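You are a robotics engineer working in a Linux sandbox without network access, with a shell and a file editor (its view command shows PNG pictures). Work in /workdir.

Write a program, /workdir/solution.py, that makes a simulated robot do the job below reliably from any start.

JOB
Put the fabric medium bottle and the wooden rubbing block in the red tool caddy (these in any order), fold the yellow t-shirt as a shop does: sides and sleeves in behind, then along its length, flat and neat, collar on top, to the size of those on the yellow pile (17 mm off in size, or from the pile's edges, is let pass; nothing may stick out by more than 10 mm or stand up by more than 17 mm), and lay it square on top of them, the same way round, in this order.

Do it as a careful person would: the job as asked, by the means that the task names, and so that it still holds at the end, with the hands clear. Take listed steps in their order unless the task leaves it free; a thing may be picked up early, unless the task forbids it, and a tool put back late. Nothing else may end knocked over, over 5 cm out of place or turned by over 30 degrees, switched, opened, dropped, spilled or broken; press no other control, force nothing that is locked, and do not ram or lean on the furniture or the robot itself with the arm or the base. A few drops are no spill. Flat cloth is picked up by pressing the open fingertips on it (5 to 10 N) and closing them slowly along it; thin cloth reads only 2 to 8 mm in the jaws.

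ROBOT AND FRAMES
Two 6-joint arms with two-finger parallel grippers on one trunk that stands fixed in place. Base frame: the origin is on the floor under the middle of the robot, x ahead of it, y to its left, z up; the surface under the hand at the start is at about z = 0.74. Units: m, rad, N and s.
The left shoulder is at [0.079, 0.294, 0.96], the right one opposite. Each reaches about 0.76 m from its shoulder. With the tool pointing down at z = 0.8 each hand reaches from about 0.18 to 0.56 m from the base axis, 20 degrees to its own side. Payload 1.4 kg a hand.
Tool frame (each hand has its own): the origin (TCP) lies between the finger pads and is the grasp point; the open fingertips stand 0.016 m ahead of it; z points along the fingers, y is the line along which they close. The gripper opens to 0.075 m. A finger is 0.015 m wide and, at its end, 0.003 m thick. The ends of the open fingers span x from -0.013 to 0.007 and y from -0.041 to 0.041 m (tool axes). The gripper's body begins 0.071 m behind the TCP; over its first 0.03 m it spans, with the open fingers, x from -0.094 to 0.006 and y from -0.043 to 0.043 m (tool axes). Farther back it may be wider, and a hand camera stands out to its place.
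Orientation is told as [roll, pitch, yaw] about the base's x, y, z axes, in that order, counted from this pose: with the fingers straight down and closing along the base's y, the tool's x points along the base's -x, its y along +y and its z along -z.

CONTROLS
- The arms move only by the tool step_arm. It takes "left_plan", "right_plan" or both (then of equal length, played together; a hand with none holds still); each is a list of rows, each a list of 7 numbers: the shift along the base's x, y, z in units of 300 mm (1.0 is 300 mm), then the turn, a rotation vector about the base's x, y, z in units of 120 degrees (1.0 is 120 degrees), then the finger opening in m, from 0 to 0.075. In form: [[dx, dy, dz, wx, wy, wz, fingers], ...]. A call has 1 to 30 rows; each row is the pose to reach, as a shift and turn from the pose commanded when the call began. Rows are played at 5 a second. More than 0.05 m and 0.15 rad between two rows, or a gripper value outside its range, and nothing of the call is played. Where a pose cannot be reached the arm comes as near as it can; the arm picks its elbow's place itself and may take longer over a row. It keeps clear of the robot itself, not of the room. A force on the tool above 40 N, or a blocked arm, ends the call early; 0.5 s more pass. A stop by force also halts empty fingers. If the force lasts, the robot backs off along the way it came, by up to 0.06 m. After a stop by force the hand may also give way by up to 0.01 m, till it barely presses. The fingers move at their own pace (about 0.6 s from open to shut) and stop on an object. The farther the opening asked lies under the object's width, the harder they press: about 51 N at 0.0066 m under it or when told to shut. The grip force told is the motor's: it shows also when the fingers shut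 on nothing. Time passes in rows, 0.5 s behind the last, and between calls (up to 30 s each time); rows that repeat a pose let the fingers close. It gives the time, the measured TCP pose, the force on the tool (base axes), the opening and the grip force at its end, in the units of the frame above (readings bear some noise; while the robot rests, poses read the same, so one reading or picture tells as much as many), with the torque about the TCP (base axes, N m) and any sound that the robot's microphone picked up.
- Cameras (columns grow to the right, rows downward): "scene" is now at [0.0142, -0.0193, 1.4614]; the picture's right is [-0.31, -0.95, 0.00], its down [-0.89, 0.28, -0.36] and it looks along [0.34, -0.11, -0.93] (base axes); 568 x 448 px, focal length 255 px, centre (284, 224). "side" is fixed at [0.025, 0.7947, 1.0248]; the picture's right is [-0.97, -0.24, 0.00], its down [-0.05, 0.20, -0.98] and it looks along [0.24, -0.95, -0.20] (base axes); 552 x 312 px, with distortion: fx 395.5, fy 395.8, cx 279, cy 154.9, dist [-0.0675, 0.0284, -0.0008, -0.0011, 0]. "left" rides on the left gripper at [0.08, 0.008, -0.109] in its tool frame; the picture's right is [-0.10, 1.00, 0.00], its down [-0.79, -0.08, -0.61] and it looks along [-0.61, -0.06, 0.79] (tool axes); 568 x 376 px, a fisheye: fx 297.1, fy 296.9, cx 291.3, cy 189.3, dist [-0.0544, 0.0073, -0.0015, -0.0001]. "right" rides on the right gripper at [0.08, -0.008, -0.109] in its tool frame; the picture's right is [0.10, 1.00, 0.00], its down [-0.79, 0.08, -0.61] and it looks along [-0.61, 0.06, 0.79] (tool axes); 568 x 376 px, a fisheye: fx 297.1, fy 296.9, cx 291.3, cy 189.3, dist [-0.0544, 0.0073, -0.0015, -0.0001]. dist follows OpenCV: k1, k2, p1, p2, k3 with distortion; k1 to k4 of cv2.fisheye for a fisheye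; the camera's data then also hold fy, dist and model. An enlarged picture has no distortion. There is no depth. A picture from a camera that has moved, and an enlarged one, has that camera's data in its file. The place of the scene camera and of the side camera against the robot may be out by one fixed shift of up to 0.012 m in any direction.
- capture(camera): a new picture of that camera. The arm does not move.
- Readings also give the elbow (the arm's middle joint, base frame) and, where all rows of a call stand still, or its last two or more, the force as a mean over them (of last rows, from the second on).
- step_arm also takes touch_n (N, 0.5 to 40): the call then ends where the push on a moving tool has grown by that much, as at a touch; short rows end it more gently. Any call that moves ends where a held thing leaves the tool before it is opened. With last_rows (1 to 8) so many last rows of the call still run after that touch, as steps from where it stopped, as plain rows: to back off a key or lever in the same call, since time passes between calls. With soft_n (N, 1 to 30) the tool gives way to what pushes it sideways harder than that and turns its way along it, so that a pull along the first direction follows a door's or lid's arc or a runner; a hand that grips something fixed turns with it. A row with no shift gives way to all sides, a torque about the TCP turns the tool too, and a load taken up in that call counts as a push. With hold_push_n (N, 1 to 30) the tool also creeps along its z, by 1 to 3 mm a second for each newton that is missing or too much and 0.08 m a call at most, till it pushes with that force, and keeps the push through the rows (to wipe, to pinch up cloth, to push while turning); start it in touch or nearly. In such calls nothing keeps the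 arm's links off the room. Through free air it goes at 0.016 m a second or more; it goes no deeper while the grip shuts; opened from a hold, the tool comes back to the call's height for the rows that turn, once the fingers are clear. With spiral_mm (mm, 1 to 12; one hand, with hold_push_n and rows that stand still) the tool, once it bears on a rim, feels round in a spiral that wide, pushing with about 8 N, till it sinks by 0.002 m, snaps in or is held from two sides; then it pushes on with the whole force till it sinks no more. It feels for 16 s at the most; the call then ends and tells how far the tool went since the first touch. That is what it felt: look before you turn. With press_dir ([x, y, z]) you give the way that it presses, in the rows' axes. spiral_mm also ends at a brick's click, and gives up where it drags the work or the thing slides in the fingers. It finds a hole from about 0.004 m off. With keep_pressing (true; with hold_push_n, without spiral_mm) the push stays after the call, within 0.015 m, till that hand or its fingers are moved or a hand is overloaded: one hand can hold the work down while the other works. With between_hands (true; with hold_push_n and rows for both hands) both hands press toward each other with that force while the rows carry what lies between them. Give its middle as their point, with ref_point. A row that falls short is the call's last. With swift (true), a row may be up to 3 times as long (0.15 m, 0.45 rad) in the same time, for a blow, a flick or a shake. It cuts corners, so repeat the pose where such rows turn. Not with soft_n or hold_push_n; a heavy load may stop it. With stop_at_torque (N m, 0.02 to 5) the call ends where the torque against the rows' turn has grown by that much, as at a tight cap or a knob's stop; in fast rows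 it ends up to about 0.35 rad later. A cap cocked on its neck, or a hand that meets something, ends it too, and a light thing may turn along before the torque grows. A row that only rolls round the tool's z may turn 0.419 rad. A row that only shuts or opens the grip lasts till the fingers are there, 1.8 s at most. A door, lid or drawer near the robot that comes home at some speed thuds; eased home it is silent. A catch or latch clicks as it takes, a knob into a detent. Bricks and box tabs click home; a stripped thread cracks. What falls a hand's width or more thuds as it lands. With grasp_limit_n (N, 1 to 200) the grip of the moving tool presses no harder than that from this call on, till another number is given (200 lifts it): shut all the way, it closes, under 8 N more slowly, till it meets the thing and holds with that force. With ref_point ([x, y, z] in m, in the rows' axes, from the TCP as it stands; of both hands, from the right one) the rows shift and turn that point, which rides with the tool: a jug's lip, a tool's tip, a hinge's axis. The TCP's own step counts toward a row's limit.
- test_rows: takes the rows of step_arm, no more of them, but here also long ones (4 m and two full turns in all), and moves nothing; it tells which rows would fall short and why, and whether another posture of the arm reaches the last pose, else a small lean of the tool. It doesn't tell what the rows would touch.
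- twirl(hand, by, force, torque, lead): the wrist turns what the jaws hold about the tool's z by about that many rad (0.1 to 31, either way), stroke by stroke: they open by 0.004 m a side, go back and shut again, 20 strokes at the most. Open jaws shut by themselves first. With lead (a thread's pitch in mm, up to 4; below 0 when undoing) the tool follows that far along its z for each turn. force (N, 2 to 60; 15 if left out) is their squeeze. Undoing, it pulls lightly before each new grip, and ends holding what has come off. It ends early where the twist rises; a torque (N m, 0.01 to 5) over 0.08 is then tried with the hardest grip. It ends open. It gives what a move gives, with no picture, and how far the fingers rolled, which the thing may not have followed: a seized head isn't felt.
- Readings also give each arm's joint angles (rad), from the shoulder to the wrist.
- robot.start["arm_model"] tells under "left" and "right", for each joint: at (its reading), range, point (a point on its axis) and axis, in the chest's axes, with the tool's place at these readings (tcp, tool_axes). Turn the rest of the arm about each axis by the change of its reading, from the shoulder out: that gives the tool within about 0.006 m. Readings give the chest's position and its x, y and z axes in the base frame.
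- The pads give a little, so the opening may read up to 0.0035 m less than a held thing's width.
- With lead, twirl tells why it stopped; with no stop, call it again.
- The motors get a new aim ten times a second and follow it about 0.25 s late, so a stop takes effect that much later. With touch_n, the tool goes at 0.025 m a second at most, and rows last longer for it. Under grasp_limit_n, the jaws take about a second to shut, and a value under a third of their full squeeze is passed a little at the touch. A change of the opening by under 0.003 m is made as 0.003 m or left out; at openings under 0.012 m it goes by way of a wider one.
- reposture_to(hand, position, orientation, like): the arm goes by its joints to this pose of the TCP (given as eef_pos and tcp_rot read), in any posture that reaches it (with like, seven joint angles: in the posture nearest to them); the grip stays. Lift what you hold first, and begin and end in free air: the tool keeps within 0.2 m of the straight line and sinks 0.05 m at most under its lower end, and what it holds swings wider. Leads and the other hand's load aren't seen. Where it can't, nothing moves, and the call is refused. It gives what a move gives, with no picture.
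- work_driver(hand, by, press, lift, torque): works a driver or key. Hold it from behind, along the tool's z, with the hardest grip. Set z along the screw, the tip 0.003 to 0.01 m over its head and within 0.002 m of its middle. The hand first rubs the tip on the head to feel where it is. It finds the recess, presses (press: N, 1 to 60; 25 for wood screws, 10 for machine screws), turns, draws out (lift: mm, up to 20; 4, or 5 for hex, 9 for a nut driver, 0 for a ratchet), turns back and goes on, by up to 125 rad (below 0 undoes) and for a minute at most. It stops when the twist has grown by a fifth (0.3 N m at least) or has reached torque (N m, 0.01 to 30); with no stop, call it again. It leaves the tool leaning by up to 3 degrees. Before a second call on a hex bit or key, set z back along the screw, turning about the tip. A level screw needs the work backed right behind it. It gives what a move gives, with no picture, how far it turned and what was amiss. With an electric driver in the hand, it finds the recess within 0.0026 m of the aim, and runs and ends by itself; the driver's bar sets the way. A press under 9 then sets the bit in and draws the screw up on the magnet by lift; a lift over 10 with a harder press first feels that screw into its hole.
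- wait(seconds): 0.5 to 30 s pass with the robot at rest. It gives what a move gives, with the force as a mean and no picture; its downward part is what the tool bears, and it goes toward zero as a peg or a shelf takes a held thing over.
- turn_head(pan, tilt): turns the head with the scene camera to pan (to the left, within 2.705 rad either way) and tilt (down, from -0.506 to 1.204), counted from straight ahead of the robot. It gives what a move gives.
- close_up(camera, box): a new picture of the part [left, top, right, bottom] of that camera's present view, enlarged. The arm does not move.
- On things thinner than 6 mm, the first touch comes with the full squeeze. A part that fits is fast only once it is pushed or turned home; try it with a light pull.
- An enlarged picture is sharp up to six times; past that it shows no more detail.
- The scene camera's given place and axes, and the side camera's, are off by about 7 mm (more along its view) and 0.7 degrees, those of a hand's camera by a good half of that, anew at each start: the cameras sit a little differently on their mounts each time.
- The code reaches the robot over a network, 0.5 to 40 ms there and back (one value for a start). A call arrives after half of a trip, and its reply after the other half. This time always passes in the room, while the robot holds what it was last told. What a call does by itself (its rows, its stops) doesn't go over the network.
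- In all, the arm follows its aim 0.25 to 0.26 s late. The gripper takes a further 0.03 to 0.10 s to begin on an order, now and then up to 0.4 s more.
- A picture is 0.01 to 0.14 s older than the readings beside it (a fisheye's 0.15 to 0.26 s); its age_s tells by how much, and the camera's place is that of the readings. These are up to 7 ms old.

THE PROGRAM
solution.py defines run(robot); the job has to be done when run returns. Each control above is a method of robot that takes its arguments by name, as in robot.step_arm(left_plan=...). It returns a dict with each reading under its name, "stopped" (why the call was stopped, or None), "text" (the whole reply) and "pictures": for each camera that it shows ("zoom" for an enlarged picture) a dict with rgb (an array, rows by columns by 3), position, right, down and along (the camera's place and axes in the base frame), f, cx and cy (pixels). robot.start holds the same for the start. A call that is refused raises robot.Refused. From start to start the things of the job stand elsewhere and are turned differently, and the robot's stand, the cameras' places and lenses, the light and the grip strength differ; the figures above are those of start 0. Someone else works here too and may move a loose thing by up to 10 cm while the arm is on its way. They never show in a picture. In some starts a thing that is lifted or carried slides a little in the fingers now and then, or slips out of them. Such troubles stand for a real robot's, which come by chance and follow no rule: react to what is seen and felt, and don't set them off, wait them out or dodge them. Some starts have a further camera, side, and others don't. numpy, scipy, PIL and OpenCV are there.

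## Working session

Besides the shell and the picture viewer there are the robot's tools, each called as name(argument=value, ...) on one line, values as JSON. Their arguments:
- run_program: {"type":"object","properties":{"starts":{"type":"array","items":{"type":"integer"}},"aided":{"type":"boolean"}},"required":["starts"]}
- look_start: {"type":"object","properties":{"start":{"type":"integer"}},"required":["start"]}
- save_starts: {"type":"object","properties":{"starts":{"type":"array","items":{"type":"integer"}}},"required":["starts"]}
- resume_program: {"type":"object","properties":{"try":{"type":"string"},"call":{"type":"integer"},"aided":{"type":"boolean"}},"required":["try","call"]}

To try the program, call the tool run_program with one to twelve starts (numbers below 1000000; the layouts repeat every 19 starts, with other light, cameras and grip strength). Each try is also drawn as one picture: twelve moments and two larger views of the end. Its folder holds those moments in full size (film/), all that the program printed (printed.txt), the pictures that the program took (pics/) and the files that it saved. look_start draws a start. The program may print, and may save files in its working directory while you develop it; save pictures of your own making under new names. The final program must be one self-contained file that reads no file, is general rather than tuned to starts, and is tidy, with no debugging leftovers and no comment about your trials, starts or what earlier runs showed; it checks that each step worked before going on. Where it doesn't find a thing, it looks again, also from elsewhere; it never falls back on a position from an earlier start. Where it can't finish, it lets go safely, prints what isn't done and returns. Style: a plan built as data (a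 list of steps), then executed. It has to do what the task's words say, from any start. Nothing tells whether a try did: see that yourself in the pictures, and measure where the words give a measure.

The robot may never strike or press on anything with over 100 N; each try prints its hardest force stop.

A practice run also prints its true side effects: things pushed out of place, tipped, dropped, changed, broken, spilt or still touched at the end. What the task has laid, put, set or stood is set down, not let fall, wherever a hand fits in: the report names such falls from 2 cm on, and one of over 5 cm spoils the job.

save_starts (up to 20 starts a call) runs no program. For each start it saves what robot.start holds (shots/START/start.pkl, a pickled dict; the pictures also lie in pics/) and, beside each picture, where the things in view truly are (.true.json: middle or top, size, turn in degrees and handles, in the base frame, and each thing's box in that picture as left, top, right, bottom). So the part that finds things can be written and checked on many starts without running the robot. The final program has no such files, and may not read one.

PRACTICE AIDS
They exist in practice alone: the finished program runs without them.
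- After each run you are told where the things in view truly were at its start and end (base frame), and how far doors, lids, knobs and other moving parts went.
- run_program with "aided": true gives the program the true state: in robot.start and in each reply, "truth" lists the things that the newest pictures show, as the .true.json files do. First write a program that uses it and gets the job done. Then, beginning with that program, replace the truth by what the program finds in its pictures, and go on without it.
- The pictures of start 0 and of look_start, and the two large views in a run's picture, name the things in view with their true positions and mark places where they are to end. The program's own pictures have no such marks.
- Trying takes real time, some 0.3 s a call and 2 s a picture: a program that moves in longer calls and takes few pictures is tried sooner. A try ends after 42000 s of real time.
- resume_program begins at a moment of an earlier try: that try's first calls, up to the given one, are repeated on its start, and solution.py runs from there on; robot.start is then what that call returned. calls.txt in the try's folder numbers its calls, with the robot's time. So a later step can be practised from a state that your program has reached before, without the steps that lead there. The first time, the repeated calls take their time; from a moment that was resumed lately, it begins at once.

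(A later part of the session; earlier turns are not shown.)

```bash
cd /workdir; cat src/f_fold.py
```

```text
# ---------------------------------------------------------------- cloth

PINCH_OPENING, PINCH_PUSH = 0.045, 5
FOUR_PLIES, BOTH_PLIES, ONE_PLY = 0.003, 0.0023, 0.0013
RIDGE, HOVER = 0.018, 0.062
NEAREST_TIP = (0.218, -np.inf, -np.inf)
# The way of the opening fingers as (outward, up, opening).
RELEASE = [(0.008, 0.0, 0.024), (0.016, 0.03, 0.024)]


def touching_height(pose):
    """How high the fingertips' middle is when their lowest corner is on the cloth."""
    return CLOTH_Z + np.abs(np.sin(np.radians(pose.lean[1:]))) @ [0.01, pose.opening / 2]


def pinch_pose(job, hand, point, yaw, pitch, **limits):
    pose = Pose(raised(point, CLOTH_Z + 0.005), np.array([yaw, pitch, 0]), PINCH_OPENING)
    return job.arms.posture(hand, pose, PINCH_CHANGES, **limits)


def press_on(job, poses, lags):
    """Sets the open fingertips on the cloth, level, and learns the arms' error in height from the touch."""
    arms = job.arms
    job.approach({hand: pose.shifted(0.04 * UP - lags[hand]) for hand, pose in poses.items()})
    arms.play([{hand: arms.levelled(hand, pose).shifted(0.01 * UP - lags[hand]) for hand, pose in poses.items()}], pace=0.02)
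    if arms.touch_down(poses, PINCH_PUSH):
        for hand, pose in poses.items():
            arms.correct(hand, np.clip(touching_height(pose) - arms.measured(hand).tip[2], -0.02, 0.02) * UP)


def pinch(job, places, outline, least=BOTH_PLIES, along=np.zeros(3), skew=1.0):
    """Presses the open fingertips on the cloth and closes them along it.

    places gives each hand's (point, yaw, pitch); outline is cloth for the hands' cameras to go by.
    In the direction `along` both hands have to miss their points alike, to within `skew`.
    """
    arms, misses = job.arms, {}
    poses = {hand: pinch_pose(job, hand, *place) or pinch_pose(job, hand, *place, slack=0.012)
             for hand, place in places.items()}
    if None in poses.values():
        raise Trouble("the shirt is out of reach")
    lags = job.home_in({hand: pose.shifted(HOVER * UP) for hand, pose in poses.items()}, outline)
    for attempt in range(4):
        for _ in range(4):
            press_on(job, poses, lags)
            for hand, pose in poses.items():
                if along.any():
                    job.sight(hand, outline)
                misses[hand] = LEVEL @ (arms.measured(hand).tip - pose.tip)
            print("misses", misses)  # DEV
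            if all(np.linalg.norm(misses[hand]) < 0.007 for hand in poses) and np.ptp(np.dot(list(misses.values()), along)) < skew:
                break
            others = [misses[hand] @ along * along for hand in misses if hand not in poses]
            lags = {hand: lags[hand] + misses[hand] - sum(others) for hand in poses}
            arms.play([{hand: arms.aim[hand].shifted(0.03 * UP) for hand in poses}])
        else:
            press_on(job, poses, lags)
        arms.grip(poses, 0.0, hold_push_n=PINCH_PUSH, **DOWNWARD)
        poses = {hand: pose.opened(pose.opening + 0.005) for hand, pose in poses.items()
                 if not (least if attempt < 2 else ONE_PLY) <= arms.width(hand) < 0.016}
        if not poses:
            return
        arms.play([{hand: arms.aim[hand].shifted(rise * UP).opened(pose.opening) for hand, pose in poses.items()}
                   for rise in (0.01, 0.04)])
    raise Trouble("the fingers get no hold on the shirt")


def carry_cloth(job, ways, pace):
    if not job.arms.move(ways, pace):
        raise Trouble("an arm was stopped while it carried the shirt")
    if min(map(job.arms.width, ways)) < 0.001:
        raise Trouble("the shirt slipped out of the fingers")


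def let_go(job, hands, outward, way=RELEASE):
    """Opens the fingers so that they wipe the pinched ridge outward, and takes the hands away."""
    arms, outward = job.arms, raised(outward, 0.0)
    arms.move({hand: [Pose(np.maximum(arms.aim[hand].tip + out * outward + up * UP, NEAREST_TIP), arms.aim[hand].lean, opening)
                      for out, up, opening in way] for hand in hands}, pace=0.016)
    arms.park(hands, rise=0.06)


# ---------------------------------------------------------------- the sides

HEM_POINT, SHOULDER_POINT, SIDE_POINT = np.array([(0.028, 0.098), (0.392, 0.098), (0.13, 0.135)])
HEM_RANGE, STRIP_ANGLE, STRIP_Y = (0.26, 0.303), -5.0, -0.03
TAUT = 0.012
# The way of the held line as (distance to the right of where it ends, height): hanging free, down to
# the right so that the right side lies face down, and back over it so that the left side goes under.
ZIGZAG = [(-0.044, 0.361)] * 4 + [(0.041, 0.322), (0.174, 0.242), (0.251, 0.178),
                                  (0.212, 0.178), (0.106, 0.058), (0.06, 0.026), (RIDGE, 0.012)]
# For each hand: how much farther it goes before it turns back, and how it leans as it does.
TURNING, TRAILING = {"left": 0.0, "right": 0.016}, {"left": -30, "right": 0}


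def locate_shirt(job, guess, outline):
    for _ in range(2):
        view = job.look(shirt_box(guess))
        fit = fit_outline(view, guess, outline)
        if fit:
            return fit[0], chart(view, shirt_box(fit[0]), CLOTH_Z)
        guess = guess_shirt(job.look_round()) or guess
    raise Trouble("the shirt does not lie flat where it can be seen")


def hem_in_reach(job):
    """Whether the left hand can pinch the hem with its fingers square to the fold line, and with some reach to spare."""
    pose = pinch_pose(job, "left", job.shirt.at(HEM_POINT) + (0, -0.006), job.shirt.angle, 0)
    return pose is not None and abs(pose.lean[0] - job.shirt.angle) < 15


def shoulder_in_reach(job):
    pose = pinch_pose(job, "right", job.shirt.at(SHOULDER_POINT), job.shirt.angle, 25, slack=0.035)
    return pose is not None and pose.lean[1] < 34


def pinch_and_draw(job, point, in_reach, beyond=0.0):
    """Pinches the flat shirt with the left hand and draws it, away from its middle, till it is in reach."""
    arms = job.arms
    shirt, outline = locate_shirt(job, job.shirt, SHIRT_OUTLINE)
    pinch(job, {"left": (shirt.at(point), shirt.angle, 0)}, outline)
    way = normed(point - SHIRT_MIDDLE)
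    for pull in np.arange(0, 0.16, 0.005):
        job.shirt = shirt.shifted(pull * way)
        if job.shirt.origin[0] < 0.212 or in_reach(job):
            break
    job.shirt = job.shirt.shifted(beyond * way)
    left = Pose(arms.measured("left").tip + raised(job.shirt.origin - shirt.origin, 0.008),
                np.array([*arms.aim["left"].lean[:2], -10]), 0.0)
    right = pinch_pose(job, "right", job.shirt.at(SHOULDER_POINT), shirt.angle, 25)
    carry_cloth(job, {"left": [arms.posture("left", left, other=right, margin=0.025) or left]}, 0.02)


def take_hem(job):
    """Pinches the left fold line at the hem. A shirt that lies too far to the right is first drawn by its side."""
    job.shirt, _ = locate_shirt(job, job.shirt, SHIRT_OUTLINE)
    if not hem_in_reach(job):
        pinch_and_draw(job, SIDE_POINT, hem_in_reach, beyond=0.015)
        let_go(job, ["left"], job.shirt.axes[1])
    pinch_and_draw(job, HEM_POINT, shoulder_in_reach)


def take_shoulder(job):
    job.shirt, outline = locate_shirt(job, job.shirt, SHIRT_OUTLINE[SHIRT_OUTLINE[:, 0] > 0.24])
    pinch(job, {"right": (job.shirt.at(SHOULDER_POINT), job.shirt.angle, 25)}, outline)


def fold_sides(job):
    """Lifts the shirt by the held line and lays it down in a zigzag, which puts both sides in behind."""
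    arms = job.arms
    crease = Frame(np.array([np.clip(job.table_edge + 0.02, *HEM_RANGE), STRIP_Y]), STRIP_ANGLE)
    held = {hand: arms.measured(hand) for hand in HANDS}
    line = held["right"].tip - held["left"].tip
    ways = {}
    for hand, u in (("left", -TAUT / 2), ("right", np.linalg.norm(line) + TAUT / 2)):
        lean = np.array([arms.aim[hand].lean[0] + crease.angle - heading(line), arms.aim[hand].lean[1], 0])
        ways[hand] = [replace(arms.aim[hand], tip=held[hand].tip + 0.04 * UP)]
        ways[hand] += [Pose(raised(crease.at((HEM_POINT[0] + u, -aside - TURNING[hand] * (aside > 0.19))), CLOTH_Z + height),
                            lean, 0.0) for aside, height in ZIGZAG]
        ways[hand][-3:] = [replace(pose, lean=lean + (0, 0, TRAILING[hand])) for pose in ways[hand][-3:]]
    carry_cloth(job, {hand: way[:5] for hand, way in ways.items()}, pace=0.025)
    carry_cloth(job, {hand: way[5:8] for hand, way in ways.items()}, pace=0.025)
    carry_cloth(job, {hand: way[8:] for hand, way in ways.items()}, pace=0.025)
    across = raised(crease.axes[1], 0.0)
    arms.settle({hand: way[-1] for hand, way in ways.items()}, keep=np.outer(across, across))
    let_go(job, HANDS, crease.axes[1])
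    job.shirt = crease.shifted((SHIRT_LENGTH, -FOLDED_WIDTH / 2))
    job.hook("strip")  # DEV


# ---------------------------------------------------------------- the partly folded shirt

# From here on the shirt's frame has its origin on the middle line, level with the collar's tips.
STRIP_THICKNESS, PACKET_THICKNESS = 0.011, 0.026


def see_folded(job, length, z):
    """A view of the partly folded shirt, and the points that it covers at height z."""
    middle = job.shirt.shifted((-length / 2, 0))
    for box in (box_round(middle.at(CORNERS * [length, FOLDED_WIDTH]), 0.06), TABLE_AREA):
        view = job.look(box)
        patches = cloth_patches(view, box, [z], length / 10)
        if patches:
            return view, min(patches, key=lambda patch: np.linalg.norm(patch.mean(0) - middle.origin))
    raise Trouble("the shirt is not in view")


def folded_edges(view, points, thickness):
    """The edges in space of the partly folded shirt: its rim half way up, its print on top."""
    inside, outline = cKDTree(points[::7]), []
    for part, inner in ((0.4, False), (1.0, True)):
        edges = chart(view, box_round(points, 0.02), CLOTH_Z + part * thickness)
        cover = inside.query_ball_point(edges[:, :2], 0.01, return_length=True)
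        outline.append(edges[(cover > 0) & ((cover > 36) == inner)])
    return np.vstack(outline)


def find_marks(job, view, points, floor, thickness):
    """The middles of the collar and of the print of the partly folded shirt."""
    oval = next(find_prints(view, box_round(points, 0.0), floor + thickness), None)
    if oval is None:
        raise Trouble("the shirt does not lie face up")
    return np.array([find_collar(view, oval.shifted(-PRINT_FROM_COLLAR), floor + 0.003), oval.origin])


def frame_through(marks, points):
    """The frame in which two points lie at two marks, the first of them exactly."""
    return Frame(points[0], heading(points[0] - points[1]) - heading(marks[0] - marks[1])).shifted(-marks[0])


def side_line(frame, points, side):
    """A frame along the left (1) or right (-1) edge of the shirt with its sides folded in."""
    u, v = frame.local(points).T
    stations = np.arange(0.05 - SHIRT_LENGTH, -0.055, 0.01)
    edge = [side * np.max(side * v[abs(u - station) < 0.002], initial=-1.0) for station in stations]
    slope, offset = np.polyfit(stations, edge, 1)
    return Frame(frame.at((0, offset)), frame.angle + np.degrees(np.arctan(slope)))


def measure_strip(job):
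    """Sets the frame of the shirt with its sides folded in, and the places of its marks. Returns its width and edges."""
    view, points = see_folded(job, SHIRT_LENGTH, CLOTH_Z + 0.4 * STRIP_THICKNESS)
    marks = find_marks(job, view, points, CLOTH_Z, STRIP_THICKNESS)
    job.shirt = Frame(marks[0], job.shirt.angle)
    for _ in range(2):
        left, right = (side_line(job.shirt, points, side) for side in (1, -1))
        job.shirt = Frame((left.origin + right.origin) / 2, (left.angle + right.angle) / 2)
    job.marks = job.shirt.local(marks)
    middle = (-SHIRT_LENGTH / 2, 0)
    return np.linalg.norm(left.at(middle) - right.at(middle)), folded_edges(view, points, STRIP_THICKNESS)


def measure_packet(job):
    """Sets the frame, the length and the edges of the folded shirt."""
    view, points = see_folded(job, FOLDED_LENGTH, CLOTH_Z + 0.4 * PACKET_THICKNESS)
    job.shirt = frame_through(job.marks, find_marks(job, view, points, CLOTH_Z, PACKET_THICKNESS))
    u, v = job.shirt.local(points).T
    job.packet_length = -np.mean([u[abs(v - side * PINCH_ASIDE) < 0.008].min(initial=0.0) for side in (1, -1)])
    job.packet_edges = folded_edges(view, points, PACKET_THICKNESS)


# ---------------------------------------------------------------- the length

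# How far the last fold lies from the collar's tips, and each pinch from the middle line.
FOLD_FROM_COLLAR, PINCH_ASIDE = 0.225, 0.06
# How the hands are held across the shirt, as (yaw, pitch): leaning apart, with their bodies side by side.
CROSS_LEANS = {"left": (-98, 38), "right": (78, 36)}
# The way of the held fold as (distance from its farthest or nearest place, height): up and on, which draws the hem
# after it, then back over the hem half. It stays low, so that the sides and sleeves stay in.
RISING = [(-0.03, 0.07), (0.0, 0.11)]
TUCKING = [(0.085, 0.11), (0.042, 0.066), (0.014, 0.032), (0.0, 0.018)]
NEAREST_FOLD, FOLD_TRAVEL, FOLD_ADVANCE = 0.262, 0.275, (0.03, 0.08)


def pinch_across(job, u, outline, least, skew):
    """Pinches the folded shirt near both its sides. Returns where in its frame each hand holds it."""
    pinch(job, {hand: (job.shirt.at((u, side * PINCH_ASIDE)), *CROSS_LEANS[hand]) for hand, side in SIDES.items()},
          outline, least, raised(job.shirt.axes[0], 0.0), skew)
    return {hand: job.shirt.local(job.arms.measured(hand).tip) for hand in HANDS}


def held_pose(hand, point, z, tilt=0):
    """A pose of a hand that holds the shirt across; a tilt swings its fingertips toward the collar."""
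    return Pose(raised(point, z), np.array([*CROSS_LEANS[hand], SIDES[hand] * tilt]), 0.0)


def fold_length(job):
    """Lifts the middle of the shirt and lays the collar half over the hem half, whose end is left curled under."""
    width, outline = measure_strip(job)
    print("width", width, job.shirt, job.marks)  # DEV
    held = pinch_across(job, -FOLD_FROM_COLLAR, outline, FOUR_PLIES, skew=0.0015)
    print("held", held)  # DEV
    fold = job.shirt.shifted((-FOLD_FROM_COLLAR, 0))
    nearest = max(NEAREST_FOLD, job.table_edge + 0.02) - fold.origin[0]
    farthest = np.clip(nearest + FOLD_TRAVEL, *FOLD_ADVANCE)
    way = [(0.0, 0.03)] + [(farthest + u, height) for u, height in RISING] + [(nearest + u, height) for u, height in TUCKING]
    carry_cloth(job, {hand: [held_pose(hand, fold.at((u, held[hand][1] + 0.002 * side)), CLOTH_Z + height) for u, height in way]
                      for hand, side in SIDES.items()}, 0.03)
    job.hook("top")  # DEV
    job.shirt = job.shirt.shifted((nearest - RIDGE, 0))
    let_go(job, HANDS, -fold.axes[0])
    job.hook("folded")  # DEV


# ---------------------------------------------------------------- sliding

PILE_SPOTS, PILE_PRESS = [(0, 0), (-0.03, 0.015), (-0.05, 0.03)], 12
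PACKET_SPOT, PACKET_PRESS = np.array([-0.15, 0.05]), 5
WORKING_ANGLE, WORKING_GAP = -3.0, 0.02
# How far from its place a thing that has been slid may lie: along it, across it and in degrees.
SLIDE_SLACK = np.array([0.014, 0.014, 6])


def misplacement(frame, goal):
    """How many times SLIDE_SLACK a frame lies from its goal."""
    return np.max(np.abs([*goal.local(frame.origin), frame.angle - goal.angle]) / SLIDE_SLACK)


def press_along(job, rows, force):
    """From just over the first row ({hand: pose}), presses on what lies there and slides it through the others."""
    arms = job.arms
    if arms.touch_down(rows[0], force):
        offsets = {hand: arms.measured(hand).tip - start.tip for hand, start in rows[0].items()}
        twists = {hand: arms.aim[hand].lean - start.lean for hand, start in rows[0].items()}
        for row in rows[1:] + rows[-1:]:
            misses = {hand: LEVEL @ (end.tip + offsets[hand] - arms.measured(hand).tip) for hand, end in row.items()}
            if max(map(np.linalg.norm, misses.values())) > 0.004:
                arms.play([{hand: Pose(arms.aim[hand].tip + misses[hand], end.lean + twists[hand], end.opening)
                            for hand, end in row.items()}], pace=0.02, hold_push_n=force, **DOWNWARD)
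    eased = {hand: replace(arms.aim[hand], tip=raised(arms.measured(hand).tip, arms.aim[hand].tip[2])) for hand in rows[0]}
    arms.play([eased, {hand: pose.shifted(0.04 * UP) for hand, pose in eased.items()}], pace=0.015)


def slide(job, rows, force):
    """Sets the fingertips on what lies at the first row, slides it through the others and takes the hands away."""
    arms = job.arms
    arms.move({hand: [start.shifted(0.08 * UP), start.shifted(0.035 * UP)] for hand, start in rows[0].items()})
    arms.play([{hand: arms.levelled(hand, start).shifted(0.015 * UP) for hand, start in rows[0].items()}])
    press_along(job, rows, force)
    arms.park(list(rows[0]))


def working_place(job):
    """Where the pile is put for the shirt to be laid on it: within reach of both hands, a hand's room from the caddy."""
    y = min(-0.09, job.arms.obstacles["caddy"][0][1] - FOLDED_WIDTH / 2 - 0.085)
    return Frame(np.array([max(0.357, job.table_edge + 0.06), y]), WORKING_ANGLE)


def packet_row(job, frame, spread):
    """Both hands' poses for pressing on the folded shirt where it lies in a frame."""
    return job.arms.leaning({hand: held_pose(hand, frame.at((PACKET_SPOT + (0, spread)) * (1, side)), CLOTH_Z + 0.008).opened(0.02)
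                             for hand, side in SIDES.items()})


def push_shirt_out(job):
    """Slides the folded shirt outward with both hands, to make room for the pile between it and the robot."""
    measure_packet(job)
    for _ in range(3):
        goal = working_place(job).shifted((FOLDED_LENGTH / 2 + WORKING_GAP + job.packet_length, 0))
        parts = np.linspace(0, 1, 2 + int(np.linalg.norm(goal.origin - job.shirt.origin) / 0.045))
        slide(job, [packet_row(job, job.shirt.towards(goal, part), 0.002 * (part > 0)) for part in parts], PACKET_PRESS)
        job.shirt = goal
        measure_packet(job)
        job.hook("pushed")  # DEV
        if misplacement(job.shirt, goal) < 1:
            return
    if misplacement(job.shirt, goal) > 2:
        raise Trouble("the shirt does not slide")


def pile_rows(job, frames):
    """The right hand's poses on one spot of the pile as it goes through some frames, with the fingertips side by side."""
    for spot, yaw, pitch in itertools.product(PILE_SPOTS, (0, -10, 10, -20, 20), sorted(range(-20, 42, 4), key=abs)):
        poses = [Pose(raised(frame.at(spot), PILE_Z + 0.003), np.array([frame.angle + yaw, pitch, 0]), 0.075) for frame in frames]
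        if all(job.arms.allows("right", pose.tip, pose.lean)[0] for pose in poses):
            return [{"right": pose} for pose in poses]
    raise Trouble("the pile is out of reach")


def fetch_pile(job):
    """Slides the pile in line with the shirt, behind its fold."""
    job.pile_home = see_pile(job, job.pile.origin)
    job.set_pile(job.pile_home, PILE_Z)
    goal = job.shirt.shifted((-job.packet_length - WORKING_GAP - FOLDED_LENGTH / 2, 0))
    for _ in range(3):
        beside = [goal.shifted((0, -0.22))] if goal.local(job.pile.origin)[1] < -0.25 else []
        slide(job, pile_rows(job, [job.pile, *beside, goal]), PILE_PRESS)
        job.set_pile(see_pile(job, goal.origin), PILE_Z)
        if misplacement(job.pile, goal) < 1:
            return
    if misplacement(job.pile, goal) > 2.2:
        raise Trouble("the pile does not come within reach of both hands")


# ---------------------------------------------------------------- onto the pile

# How far from the fold it is pinched, and how far the fold ends up behind the hands.
FOLD_PINCH, FOLD_OVERRUN = 0.026, 0.03
# The way of the held fold as (distance short of its end, height over the pile, tilt of the hands): first so high that
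# the shirt's ends climb the pile's edge, then down. It goes higher still if they take the pile along.
CLIMBING = [(0.19, 0.078, 15), (0.145, 0.078, 15), (0.1, 0.075, 15), (0.055, 0.058, 5)]
LANDING = [(0.022, 0.035, 0), (0.0, 0.016, 0)]
MORE_LIFT, MOST_LIFT, MOST_STEER = 0.025, 0.05, 6.0
# The way of the opening fingers that lays the pinched fold over, as (outward, up, opening).
SMOOTHING = [(0.012, 0.0, 0.03), (0.02, 0.01, 0.03), (0.034, 0.004, 0.03), (0.042, -0.004, 0.03), (0.042, 0.03, 0.03)]


def pile_view(job):
    return job.look(box_round(job.pile.origin, 0.19))


def near_end(job, view):
    """The edges of the pile's near end and print, which stay in view while the shirt is drawn on, in the pile's frame."""
    edges = chart(view, box_round(job.pile.origin, 0.16), PILE_Z - 0.007)
    outline = np.column_stack([job.pile.local(edges), edges[:, 2], edges[:, 3:] @ job.pile.axes.T])
    return outline[(outline[:, 0] < -0.06) & (abs(outline[:, 1]) < 0.11)]


def follow_pile(job, pile_end):
    """Looks whether the pile's near end is where it was. If it is not, notes where the pile is and returns True."""
    view = pile_view(job)
    gaps, _ = cKDTree(near_end(job, view)[:, :2]).query(pile_end[abs(pile_end[:, 3]) > 0.7, :2])
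    fit = np.mean(gaps < 0.004) < 0.35 and fit_outline(view, job.pile, pile_end, least=60)
    print("LAY still", np.mean(gaps < 0.004), len(gaps), fit)  # DEV
    if fit:
        job.set_pile(fit[0], PILE_Z)
    return bool(fit)


def fold_row(job, held, pile, short, height, tilt=0, steer=0.0):
    """The poses in which the hands hold the fold over a pile."""
    fold = Frame(pile.at((FOLD_OVERRUN - job.packet_length / 2 + short, 0)), pile.angle + steer)
    middle = (held["left"][0] + held["right"][0]) / 2
    return {hand: held_pose(hand, fold.at(held[hand] + (-middle, 0.002 * side)), PILE_Z + height, tilt) for hand, side in SIDES.items()}


def carry_fold(job, *rows):
    carry_cloth(job, {hand: [row[hand] for row in rows] for hand in HANDS}, 0.02)


def climb_pile(job, held, pile_end):
    """Draws the held shirt up the pile's edge. A pile that comes along is slid back under the hands."""
    place, lift = job.pile, 0.0
    carry_fold(job, *({hand: held_pose(hand, job.shirt.at(held[hand]), z, tilt) for hand in HANDS}
                      for z, tilt in ((CLOTH_Z + 0.035, 0), (PILE_Z + CLIMBING[0][1], 15))))
    for short, height, tilt in CLIMBING:
        for _ in range(3):
            carry_fold(job, fold_row(job, held, job.pile, short, height + lift, tilt))
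            job.hook("climb")  # DEV
            if not follow_pile(job, pile_end):
                break
            lift = min(lift + MORE_LIFT, MOST_LIFT)
            if misplacement(job.pile, place) > 0.8:
                rows = [fold_row(job, held, pile, min(short, 0.13), 0.02) for pile in (job.pile, place)]
                carry_fold(job, rows[0])
                press_along(job, rows, PILE_PRESS / 2)
                job.set_pile(place, PILE_Z)
                carry_fold(job, fold_row(job, held, place, short + 0.04, height + lift, tilt))
                follow_pile(job, pile_end)


def collar_miss(job, short):
    """How far from its place over the pile the collar of the held shirt is, along the pile and to its left."""
    goal = job.pile.shifted(job.marks[0] + (job.packet_length / 2 + short, 0))
    collar = find_neck(pile_view(job), goal.shifted((0.012, 0)), PILE_Z + 0.012)
    print("LAY", job.pile, collar is not None and goal.local(collar))  # DEV
    return np.zeros(2) if collar is None else goal.local(collar)


def lay_on_pile(job):
    """Takes the folded shirt by its fold and draws it up onto the pile, which pulls both its halves straight."""
    length, pile_end = job.packet_length, near_end(job, pile_view(job))
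    held = pinch_across(job, FOLD_PINCH - length, np.vstack([job.packet_edges, job.pile.place(PILE_OUTLINE)]), BOTH_PLIES, skew=0.004)
    print("held", held)  # DEV
    climb_pile(job, held, pile_end)
    steer = 0.0
    for (last, _, _), (short, height, tilt) in zip([CLIMBING[-1], *LANDING], LANDING):
        beyond, aside = collar_miss(job, last)
        steer = np.clip(steer - 0.8 * np.degrees(aside / length), -MOST_STEER, MOST_STEER)
        print("LAY steer", steer)  # DEV
        carry_fold(job, fold_row(job, held, job.pile, short or np.clip(-beyond / 2, -0.005, 0.01), height, tilt, steer))
        job.hook("over")  # DEV
    let_go(job, HANDS, -job.pile.axes[0], SMOOTHING)
    job.set_pile(job.pile, PILE_Z + PACKET_THICKNESS)
    job.hook("done")  # DEV


# ---------------------------------------------------------------- the pile's way back

# How the hand may lean otherwise than square to the pile's left foot, where only its fingertips are to touch.
PUSH_CHANGES = np.array([(-yaw, pitch, 0) for yaw in range(0, 32, 2) for pitch in sorted(range(-8, 21, 2), key=abs)])
PUSH_STEP, PUSH_DOWN, PUSH_HEIGHT, PUSH_SPOT = 0.02, 4, 0.008, (0.003, FOLDED_WIDTH / 2 + 0.01)
# The sharpest turn that a pushed pile follows, in degrees a metre, and how far ahead it is steered.
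SHARPEST_TURN, LOOK_AHEAD = 200, 0.12
NEAREST_PILE = PLATFORM[1][0] + FOLDED_LENGTH / 2 + 0.04


def stroke(job, goal):
    """The right hand's poses for a push toward goal.

    A pushed pile goes square to the two fingertips, so it is steered like a cart, as far as the wrist turns.
    """
    room = job.arms.obstacles["caddy"][0][1] - job.pile.origin[1] - FOLDED_WIDTH / 2
    gap, lane = np.clip(room - 0.06, 0.014, 0.04), Frame(goal.origin, goal.angle / 2)
    poses, ahead = [], job.pile.shifted((0, gap))
    for count in range(40):
        lean = np.array([90 + ahead.angle, -12 - min(count, 8), 0])
        pose = job.arms.posture("right", Pose(raised(ahead.at(PUSH_SPOT), TABLE_Z + 0.01), lean, 0.075), PUSH_CHANGES, slack=0.016)
        if pose is None:
            break
        poses.append(pose)
        end = Frame(ahead.origin, pose.lean[0] - 90)
        step = min(PUSH_STEP, -end.local(goal.origin)[1])
        if step < 0.004:
            break
        astray = min(lane.local(end.origin)[0], end.origin[0] - NEAREST_PILE)
        turn = lane.angle - np.clip(np.degrees(astray / LOOK_AHEAD), -25, 25) - end.angle
        sharpest = SHARPEST_TURN * step * (count * PUSH_STEP >= gap)
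        ahead = Frame(end.at((0, -step)), end.angle + np.clip(turn, -sharpest, sharpest))
    return poses


def push_pile(job, goal):
    """Slides the pile toward goal with the fingertips against its foot, feeling for the table now and then to stay just over it."""
    arms = job.arms
    poses = stroke(job, goal)
    if len(poses) < 3:
        raise Trouble("the hand does not get beside the pile")
    arms.move({"right": [poses[0].shifted(0.11 * UP)]})
    arms.settle({"right": poses[0]}, keep=LEVEL)
    arms.play([{"right": replace(arms.aim["right"], tip=raised(arms.aim["right"].tip, TABLE_Z + 0.016))}], pace=0.02)
    for part in np.array_split(np.arange(len(poses)), -(-len(poses) // 10)):
        if not arms.touch_down(["right"], PUSH_DOWN) or arms.measured("right").tip[2] > TABLE_Z + 0.025:
            break
        level = arms.measured("right").tip[2] + PUSH_HEIGHT - poses[0].tip[2]
        if not arms.play([{"right": poses[k].shifted(level * UP)} for k in (max(part[0] - 1, 0), *part)]):
            break
    else:
        arms.settle({"right": poses[-1]}, keep=LEVEL)
    away = raised(0.025 * unit(arms.aim["right"].lean[0]), 0.012)
    job.pile = Frame(arms.measured("right").tip[:2], arms.aim["right"].lean[0] - 90).shifted(np.negative(PUSH_SPOT))
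    arms.play([{"right": arms.aim["right"].shifted(away)}])
    arms.park(["right"], rise=0.1)


def is_home(pile, home):
    return np.linalg.norm(pile.origin - home.origin) < 0.045 and abs(pile.angle - home.angle) < 25


def return_pile(job):
    """Slides the pile back to its place, and checks that by the print of the shirt that lies on top."""
    home, job.shirt = job.pile_home, None
    if home is None or is_home(job.pile, home):
        return
    job.arms.obstacles.pop("pile", None)
    marker, _ = see_print(job, job.pile.origin, job.pile_top)
    slip, twist = marker.local(job.pile.origin), job.pile.angle - marker.angle
    for _ in range(3):
        if job.pile.local(home.origin)[1] > -0.035:
            break
        push_pile(job, home)
        print("PILE pushed", job.pile)  # DEV
        marker, _ = see_print(job, job.pile.origin, job.pile_top)
        job.pile = Frame(marker.at(slip), marker.angle + twist)
        print("PILE", job.pile, home)  # DEV
        job.hook("home")  # DEV
    if not is_home(job.pile, home):
        raise Trouble("the pile is not back in its place")
```

```bash
cd /workdir; cat src/e_job.py src/g_run.py; cat dev/sol038.py dev/harness.py dev/ed.py dev/build.sh
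```

```text
# ---------------------------------------------------------------- the job

class Job:
    """The robot, and what is known of the table."""

    def __init__(self, robot):
        self.robot = robot
        self.arms = Arms(robot)
        self.overview = None
        self.scene_error = np.zeros(6)
        self.camera_shifts = {hand: [] for hand in HANDS}
        self.table_edge = None
        self.shirt = None
        self.marks = None
        self.packet_length = None
        self.packet_edges = None
        self.pile = None
        self.pile_top = None
        self.pile_home = None
        self.caddy = None
        self.things = {}

    def scene_view(self, picture):
        view = View(picture)
        return view.moved(self.scene_error, view.position)

    def look_round(self):
        self.overview = self.scene_view(self.robot.capture(camera="scene")["pictures"]["scene"])
        return self.overview

    def look(self, box):
        """An enlarged scene picture of a box on the table."""
        corners = [(x, y, z) for x in box[:2] for y in box[2:] for z in (TABLE_Z, TABLE_Z + 0.1)]
        pixels = np.clip(self.overview.project(corners), 0, self.overview.light.shape[::-1]).astype(int)
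        reply = self.robot.close_up(camera="scene", box=[*pixels.min(0).tolist(), *pixels.max(0).tolist()])
        return self.scene_view(reply["pictures"]["zoom"])

    def sight(self, hand, outline):
        """Learns where a hand truly is from how its camera sees a known outline. Returns its view if it does."""
        view, pose = View(self.robot.capture(camera=hand)["pictures"][hand]), self.arms.read(hand)
        axes, shifts = attitude(pose.lean), self.camera_shifts[hand]
        if pose.opening > 0.04 and self.arms.aim[hand].opening > 0.04 and pose.tip[2] > CLOTH_Z + 0.04:
            fingertips = pose.tip + [(0.01, side * (pose.opening / 2 + 0.0015), 0) for side in (1, -1)] @ axes.T
            shift = camera_shift(view, fingertips)
            shifts += [] if shift is None else [shift @ axes]
        view.position = view.position + axes @ np.median(shifts or [np.zeros(3)], 0)
        return self.arms.calibrate(hand, view, outline)

    def approach(self, goals):
        """Brings the hands in from above and from the left, which takes up the play in the joints alike each time."""
        self.arms.move({hand: [goal.shifted(raised(0.028 * unit(heading(goal.tip - SHOULDERS[hand]) + 90), 0.02)), goal]
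                        for hand, goal in goals.items()})

    def home_in(self, goals, outline):
        """Brings the hands to their goals, looks, and returns how far each trails its command."""
        self.approach(goals)
        for hand in goals:
            self.sight(hand, outline)
        return {hand: self.arms.measured(hand).tip - self.arms.aim[hand].tip for hand in goals}

    def avoid(self, name, points, top):
        box = box_round(points, 0.0)
        self.arms.obstacles[name] = ((box[0], box[2], 0.0), (box[1], box[3], top))

    def set_pile(self, frame, top):
        self.pile, self.pile_top = frame, top
        self.avoid("pile", frame.at(CORNERS * [FOLDED_LENGTH, FOLDED_WIDTH]), top)


def shirt_box(frame):
    return box_round(frame.place(SHIRT_OUTLINE), 0.03)


def see_print(job, near, z):
    """Looks for the print on top of the pile, first near a point, then all over the table. Also returns the view."""
    for _ in range(3):
        box = box_round(near, 0.19)
        view = job.look(box)
        for oval in find_prints(view, box, z):
            if not is_shirts_print(job, oval) and np.linalg.norm(oval.origin - near) < 0.12:
                return oval, view
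        ovals = find_prints(job.look(TABLE_AREA), TABLE_AREA, z)
        near = next((oval.at(-PRINT_ON_PILE) for oval in ovals if not is_shirts_print(job, oval)), near)
    raise Trouble("the pile is not in view")


def is_shirts_print(job, oval):
    return job.shirt and np.linalg.norm(job.shirt.local(oval.origin) - [PRINT_ON_SHIRT, PRINT_FROM_COLLAR], axis=1).min() < 0.08


def see_pile(job, near):
    """The frame of the top shirt of the pile: the origin in its middle, u toward the collar."""
    oval, view = see_print(job, near, PILE_Z)
    guess = oval.shifted(-PRINT_ON_PILE)
    return (fit_outline(view, guess, PILE_OUTLINE) or [guess])[0]


def survey(job):
    """Finds the shirt, the pile and the table's edge, and brings the cameras and the hands to agree."""
    arms = job.arms
    arms.park(rise=0.0)
    for pan, tilt in ((-0.15, 1.0), (-0.3, 1.1), (0.0, 0.9)):
        job.robot.turn_head(pan=pan, tilt=tilt)
        guess = guess_shirt(job.look_round())
        view = guess and job.look(shirt_box(guess))
        fit = guess and fit_outline(view, guess, SHIRT_OUTLINE, tilt=0.02)
        if fit:
            break
    else:
        raise Trouble("no flat t-shirt in view")
    shirt, job.scene_error = fit
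    outline = chart(view.moved(job.scene_error, view.position), shirt_box(shirt), CLOTH_Z)
    arms.move({"left": [Pose(raised(shirt.at((0.1, 0.15)), 0.88), (-30, 0, 0), 0.045)],
               "right": [Pose(raised(shirt.at((0.28, -0.13)), 0.88), (0, 20, 0), 0.045)]})
    for hand in HANDS:
        job.sight(hand, outline)
    common = np.mean([arms.offset(hand, arms.aim[hand]) for hand in HANDS], 0) @ LEVEL
    job.scene_error[:3] -= common
    job.shirt = Frame(shirt.origin - common[:2], shirt.angle)
    for hand in HANDS:
        arms.correct(hand, -common)
    arms.park(rise=0.0)

    view = job.look_round()
    green = view.patches(view.colour("table"), TABLE_AREA, [TABLE_Z], 0.01, cell=0.002)[0]
    job.table_edge = np.percentile(green[:, 0], 0.2)
    arms.obstacles["wall"] = ((-1, -2, 0), (2, green[:, 1].min() + 0.008, 2))
    others = [patch.mean(0) for patch in cloth_patches(view, TABLE_AREA, [PILE_Z], 0.02, cell=0.003)
              if np.linalg.norm(patch.mean(0) - job.shirt.at(SHIRT_MIDDLE)) > 0.2]
    job.pile_home = see_pile(job, (others or [job.shirt.origin])[0])
    job.set_pile(job.pile_home, PILE_Z)


# ---------------------------------------------------------------- the caddy

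@dataclass(frozen=True)
class Thing:
    """Something to be put away. `place` and `set_yaws` are in the caddy's frame."""
    name: str
    find: object
    size: tuple
    height: float
    grip_height: float
    opening: float
    place: tuple
    set_yaws: tuple


BOTTLE = Thing("bottle", find_bottle, (0.04, 0.04), 0.1, 0.046, 0.075, (-0.05, 0.008), (-10, -30, 10))
BLOCK = Thing("block", find_block, (0.07, 0.042), 0.034, 0.026, 0.064, (0.032, -0.003), (12, 24, 36))
CARRY_HEIGHT = 0.08
CADDY_VIEWPOINT = (-0.05, -0.15)


def in_caddy(job, frame):
    return (abs(job.caddy.local(frame.origin)) < CADDY_SIZE / 2 - 0.015).all()


def look_for(job, thing):
    """Looks for a thing and the caddy, first where they are kept, then all over the table."""
    middle = job.shirt.at(SHIRT_MIDDLE)
    for box in ((job.table_edge - 0.01, middle[0] + 0.17, middle[1] + 0.08, middle[1] + 0.52),
                (job.table_edge - 0.01, middle[0] + 0.35, middle[1] - 0.3, middle[1] + 0.6)):
        view = job.look(box)
        job.caddy = find_caddy(view, box) or job.caddy
        job.things = {other: other.find(view, box) for other in (BOTTLE, BLOCK)}
        if job.things[thing] and job.caddy:
            job.avoid("caddy", job.caddy.at(CORNERS * CADDY_SIZE), TABLE_Z + CADDY_HEIGHT)
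            return job.things[thing]
    return None


def finger_room(job, thing, grip):
    """The least gap between the open fingers, set round `grip`, and whatever stands beside a thing."""
    fingers = grip.at([(0, side * (thing.opening / 2 + 0.003)) for side in (1, -1)])
    others = [(frame, other.size) for other, frame in job.things.items() if frame and other is not thing]
    return min(np.linalg.norm(np.maximum(abs(frame.local(fingers)) - np.divide(size, 2), 0), axis=1).min()
               for frame, size in others + [(job.caddy, CADDY_SIZE)])


def roomiest(job, thing, grip):
    """The grip, shifted sideways so that a finger beside a neighbour goes down the middle of the gap."""
    play = (thing.opening - thing.size[1]) / 2
    return grip.shifted((0, max(np.linspace(-0.005, 0.005, 11), key=lambda aside: min(
        finger_room(job, thing, grip.shifted((0, aside))), play - abs(aside)))))


def hold_pose(thing, point, floor, lean):
    return Pose(raised(point, TABLE_Z + floor + thing.grip_height) + attitude(lean) @ TCP_TO_TIP, lean, thing.opening)


def grips(job, thing, frame):
    """The left hand's poses for taking a thing and for setting it in the caddy, with one pitch for both."""
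    azimuth = heading(frame.origin - SHOULDERS["left"][:2])
    if thing is BOTTLE:
        yaws = sorted(0.7 * azimuth + np.array(sorted(range(-80, 81, 10), key=abs)),
                      key=lambda yaw: -min(finger_room(job, thing, Frame(frame.origin, yaw)), 0.025))
    else:
        yaws = [(frame.angle - azimuth + 70) % 180 + azimuth - 70]
    for roll, yaw, pitch, set_yaw in itertools.product((0, -10, 10, -20, 20), yaws, sorted(range(-36, 40, 2), key=abs), thing.set_yaws):
        poses = (hold_pose(thing, roomiest(job, thing, Frame(frame.origin, yaw)).origin, 0.0, (yaw, pitch, roll)),
                 hold_pose(thing, job.caddy.at(thing.place), 0.004, (job.caddy.angle + set_yaw, pitch, 0)))
        if all(job.arms.allows("left", pose.tip, pose.lean)[0] for pose in poses):
            return poses
    raise Trouble(f"the {thing.name} is out of reach")


def left_hand_view(job):
    return job.sight("left", job.shirt.place(SHIRT_OUTLINE))


def hover_over(job, thing, frame):
    """Brings the left hand over a thing, following it if it has been moved. Returns where it is."""
    for _ in range(3):
        take, _ = grips(job, thing, frame)
        job.arms.move({"left": [replace(take, tip=raised(take.tip, max(TABLE_Z + thing.height + 0.03, 0.825)))]})
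        view = left_hand_view(job)
        seen = thing.find(view, box_round(frame.origin, 0.15)) if view else frame
        if seen is None or np.linalg.norm(seen.origin - frame.origin) < 0.025:
            return seen
        frame = seen
    return None


def holds(job, thing):
    return abs(job.arms.width("left") - thing.size[1]) < 0.011


def pick_up(job, thing, take):
    """Lowers the open fingers round a thing, a little to one side if a finger lands on something, and lifts it."""
    arms = job.arms
    arms.move({"left": [replace(take, tip=raised(take.tip, arms.aim["left"].tip[2]))]}, 0.03)
    for aside in (0.0, -0.004, 0.004, -0.008):
        above = take.shifted(raised(aside * unit(take.lean[0] + 90), thing.height - thing.grip_height + 0.034))
        arms.move({"left": [above]}, 0.03)
        for _ in range(2):
            arms.settle({"left": above}, keep=LEVEL)
        sink = arms.measured("left").tip[2] - take.tip[2]
        arms.play([{"left": arms.aim["left"].shifted(-sink * UP)}], pace=0.01, touch_n=12)
        if arms.measured("left").tip[2] < take.tip[2] + 0.009:
            arms.grip(["left"], 0.0, grasp_limit_n=35)
            return holds(job, thing) and arms.move({"left": [take.shifted(CARRY_HEIGHT * UP).opened(0.0)]}, 0.03)
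        arms.play([{"left": arms.aim["left"].shifted(0.02 * UP)}])
    return False


def set_in_caddy(job, thing, put):
    """Looks at the caddy from beside it, then lowers what the left hand holds onto its floor."""
    arms = job.arms
    above = put.shifted(CARRY_HEIGHT * UP).opened(0.0)
    if not arms.move({"left": [replace(above, tip=raised(job.caddy.at(CADDY_VIEWPOINT), above.tip[2]))]}, 0.03):
        return
    view = left_hand_view(job)
    seen = view and find_caddy(view, box_round(job.caddy.origin, 0.25))
    caddy = seen if seen and np.linalg.norm(seen.origin - job.caddy.origin) > 0.04 else job.caddy
    above = above.shifted(raised(caddy.at(thing.place) - job.caddy.at(thing.place), 0.0))
    if not arms.move({"left": [above.shifted(raised(-0.1 * caddy.axes[1], 0.0)), above]}, 0.03):
        return
    for _ in range(2):
        arms.settle({"left": above})
        arms.play([{"left": arms.aim["left"].shifted(-(CARRY_HEIGHT + 0.012) * UP)}], pace=0.008, touch_n=6)
        if arms.measured("left").tip[2] < put.tip[2] + 0.024 or not holds(job, thing):
            return
        inward = caddy.at(np.multiply(thing.place, (0.6, 0))) - caddy.at(thing.place)
        arms.play([{"left": above}, {"left": (above := above.shifted(raised(inward, 0.0)))}], pace=0.03)


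def set_down_and_clear(job, hand, thing):
    """Lowers whatever the hand still holds until it is borne, opens the fingers and parks the hand."""
    arms = job.arms
    lowest = TABLE_Z + thing.grip_height - 0.024
    if holds(job, thing) and arms.measured(hand).tip[2] > lowest + 0.036:
        arms.play([{hand: replace(arms.aim[hand], tip=raised(arms.aim[hand].tip, lowest))}], pace=0.008, touch_n=6)
    arms.grip([hand], max(0.056, arms.aim[hand].opening), grasp_limit_n=200)
    arms.park([hand], rise=max(0.88 - arms.aim[hand].tip[2], 0.0))


def put_in_caddy(job, thing):
    for _ in range(6):
        frame = look_for(job, thing)
        if frame is None:
            continue
        if in_caddy(job, frame):
            job.avoid(thing.name, frame.at(CORNERS * 0.024), TABLE_Z + thing.height + 0.004)
            return
        frame = hover_over(job, thing, frame)
        if frame:
            take, put = grips(job, thing, frame)
            if pick_up(job, thing, take):
                set_in_caddy(job, thing, put)
        set_down_and_clear(job, "left", thing)
    raise Trouble(f"the {thing.name} is not in the caddy")

# ---------------------------------------------------------------- the plan

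def let_go_safely(job):
    """Lowers whatever the hands hold until it is borne, opens them and takes them clear."""
    arms = job.arms
    shut = [hand for hand in HANDS if arms.aim[hand].opening == 0]
    if shut:
        arms.play([{hand: replace(arms.aim[hand], tip=raised(arms.aim[hand].tip, CLOTH_Z + 0.015)) for hand in shut}],
                  pace=0.01, touch_n=8)
        arms.grip(shut, 0.06)
    arms.park()


PLAN = [
    ("look over the table", survey),
    ("put the bottle in the caddy", put_in_caddy, BOTTLE),
    ("put the block in the caddy", put_in_caddy, BLOCK),
    ("take the shirt by the hem", take_hem),
    ("take the shirt by the shoulder", take_shoulder),
    ("fold the sides and sleeves in behind", fold_sides),
    ("fold the shirt along its length", fold_length),
    ("slide the shirt outward", push_shirt_out),
    ("draw the pile within reach of both hands", fetch_pile),
    ("lay the shirt on the pile", lay_on_pile),
    ("slide the pile back to its place", return_pile),
]
TIDYING_UP = [("let go safely", let_go_safely), PLAN[-1]]


def carry_out(job, steps):
    """Does steps in order until one fails. Returns the names of those that are not done."""
    for number, (name, action, *arguments) in enumerate(steps):
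        try:
            action(job, *arguments)
        except Exception as trouble:
            print(f"Could not {name}: {trouble}.")
            return [step[0] for step in steps[number:]]
    return []


def run(robot):
    job = Job(robot)
    undone = carry_out(job, PLAN)
    if undone and not carry_out(job, TIDYING_UP):
        undone = undone[:-1]
    print(f"Not done: {'; '.join(undone)}." if undone else "Done.")
import sys; sys.path.insert(0,'/workdir/dev')
from harness import *
def side(spy,pts):
    if 'sv' not in spy.__dict__:
        try: spy.sv=M.View(spy.capture(camera='side')['pictures']['side'])
        except spy.Refused: spy.sv=None
    if spy.sv is None: return
    px=spy.sv.project(np.array(pts)); lo=np.maximum(px.min(0),0).astype(int); hi=np.minimum(px.max(0),(552,312)).astype(int)
    spy.close_up(camera='side',box=[*lo.tolist(),*hi.tolist()])
def hook(job,tag):
    spy=job.robot; log('HOOK',tag)
    if tag=='strip': side(spy,[(.2,-.04,.72),(.75,-.04,.72),(.2,-.2,.85)])
    elif tag=='top':
        x,y=job.arms.aim['left'].tip[:2]
        side(spy,[(x-.06,y+.05,.73),(x+.28,y+.05,.73),(x-.06,y-.15,.86),(x+.28,y-.15,.86)])
    else:
        x,y=job.pile.origin if tag in('laid','done','home','over','climb') else job.shirt.at((-.115,0))
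        d=.3 if tag in('over','climb') else .16
        side(spy,[(x-.16,y+.1,.73),(x+d,y+.1,.73),(x-.16,y-.1,.88),(x+d,y-.1,.88)])
        if tag in('done',): job.look((x-.17,x+.17,y-.17,y+.17))
    spy.wait(seconds=.5); truth(spy,tag)
M.Job.hook=hook
def run(robot):
    if (robot.start.get('clock') or 0)>1 or 'zoom' in robot.start['pictures']:
        resumed(robot)
    else: drive(robot)
def resumed(robot):
    class R:
        def __init__(s): s.start=dict(pickle.load(open('/workdir/shots/0/start.pkl','rb')),truth=[]); s.Refused=robot.Refused
        def __getattr__(s,n): return getattr(robot,n)
    drive(R(),steps=[9,10],resume=f'/workdir/runs/037_start{START}/state8.pkl')
"""dev wrapper: logs every call, pickles the job after each step, can resume."""
import sys,os,re,time,pickle,builtins,traceback,shutil,inspect
import numpy as np
sys.path.insert(0,'/workdir')
shutil.copy('/workdir/main.py','main_used.py')
import main as M
np.set_printoptions(precision=4,suppress=True,linewidth=200)
LOG=open('log.txt','a',buffering=1)
def log(*a): builtins.print(*a,file=LOG)
M.print=log
START=int(re.findall(r'start(\d+)',os.getcwd())[0])
class Spy:
    def __init__(s,robot): s.r=robot; s.Refused=robot.Refused; s.start=robot.start; s.n=0; s.t0=time.time(); s.job=None; s.T={}; s.pend=None; s.note(robot.start)
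    def note(s,r):
        for t in r.get('truth') or []:
            n=t['name']
            if 'folded' in n: n='pile' if t['centre'][2]>0.76 else 'pile0'
            s.T[n]=t
    def flush(s):
        if s.pend:
            tag,hs,r=s.pend; s.pend=None; a=s.job.arms
            for h in hs:
                m=a.measured(h)
                log(f"{tag} {h[0].upper()} p={m.tip} e={np.round((m.tip-a.aim[h].tip)*1000).astype(int)} lean={np.round(m.lean).astype(int)} F={r[h+'_wrist_force']} w={r[h+'_width']} g={r[h+'_gripper_force']}")
            extra=[t for t in r['text'].split('\n') if not t.startswith(('clock','left_','right_','chest','head')) and 'joints allow' not in t and not t.startswith('stops so far')]
            if extra or r['stopped']: log('    !',r['stopped'],extra)
    def __getattr__(s,name):
        f=getattr(s.r,name)
        def g(**kw):
            s.flush()
            r=f(**kw); s.n+=1; s.note(r)
            st=[x.function for x in inspect.stack(0) if x.filename.endswith('main.py') and x.function not in('play','<genexpr>','<dictcomp>')]
            tag=f"#{s.n} t={r.get('clock')} rt={time.time()-s.t0:.0f} {'<'.join(st[:2])}"
            if name=='step_arm':
                hs=[h for h in M.HANDS if h+'_plan' in kw]; s.pend=(tag+f" n={len(kw[hs[0]+'_plan'])}",hs,r)
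            elif name=='test_rows':
                if 'fall short' in r['text']: log(tag,'TEST',r['text'][:300])
            else: log(tag,name,kw)
            return r
        return g
def wrap(name):
    f=getattr(M,name)
    def g(*a,**k):
        r=f(*a,**k)
        d=r
        if name=='measure_packet': d=(a[0].shirt,round(a[0].packet_length,4))
        if name=='register': d=((r.motion*[1000,1000,1000,57,57,57]).round(1),r.matched)
        log('   >',name,d); return r
    setattr(M,name,g)
for n in 'register see_pile find_caddy measure_packet measure_shirt look_for hover_over'.split():
    if hasattr(M,n): wrap(n)
def truth(spy,tag=''):
    for k in('yellow t-shirt','pile','pile0'):
        if k in spy.T: log('TRUTH',tag,k,{a:b for a,b in spy.T[k].items() if a not in('name','box','size','foot_top_z')})
def drive(robot,steps=None,resume=None,after=None):
    spy=Spy(robot); job=M.Job(spy); spy.job=job
    if resume:
        d=pickle.load(open(resume,'rb')); spy.n=d.pop('n'); job.__dict__.update(d); job.robot=spy; job.arms.robot=spy
    for k,(name,action,*args) in enumerate(M.PLAN):
        if steps is not None and k not in steps: continue
        log('=====',k,name)
        try: action(job,*args)
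        except Exception as e:
            spy.flush(); log('FAILED',traceback.format_exc()); print('FAILED at',k,repr(e))
            try:
                job.arms.grip(M.HANDS,0.03); job.arms.park(); job.look((0.17,0.75,-0.5,0.2)); truth(spy)
            except Exception: log(traceback.format_exc())
            return job
        spy.flush(); log('errors',{h:np.r_[e[:3]*1000,np.degrees(e[3:])].round(1) for h,e in job.arms.errors.items()}); truth(spy,'(last seen)')
        job.robot=job.arms.robot=None
        pickle.dump(dict(job.__dict__,n=spy.n),open(f'state{k}.pkl','wb')); job.robot=job.arms.robot=spy
        log('saved',k,'at call',spy.n)
        if after: after(k,job,spy)
    return job
import re
def sub(f,a,b,n=1):
    s=open(f).read(); assert s.count(a)>=1,(f,a); 
    if n==1: assert s.count(a)==1,(f,a,s.count(a))
    open(f,'w').write(s.replace(a,b))
def between(f,a,b,new):
    s=open(f).read(); i=s.index(a); j=s.index(b,i) if b else len(s)
    open(f,'w').write(s[:i]+new+s[j:])
#!/bin/sh
cd /workdir && cat src/[a-z]_*.py > main.py && grep -v '# DEV$' main.py > dev/final.py && python3 -c "import main" && (cd dev && python3 -c "import final")
```

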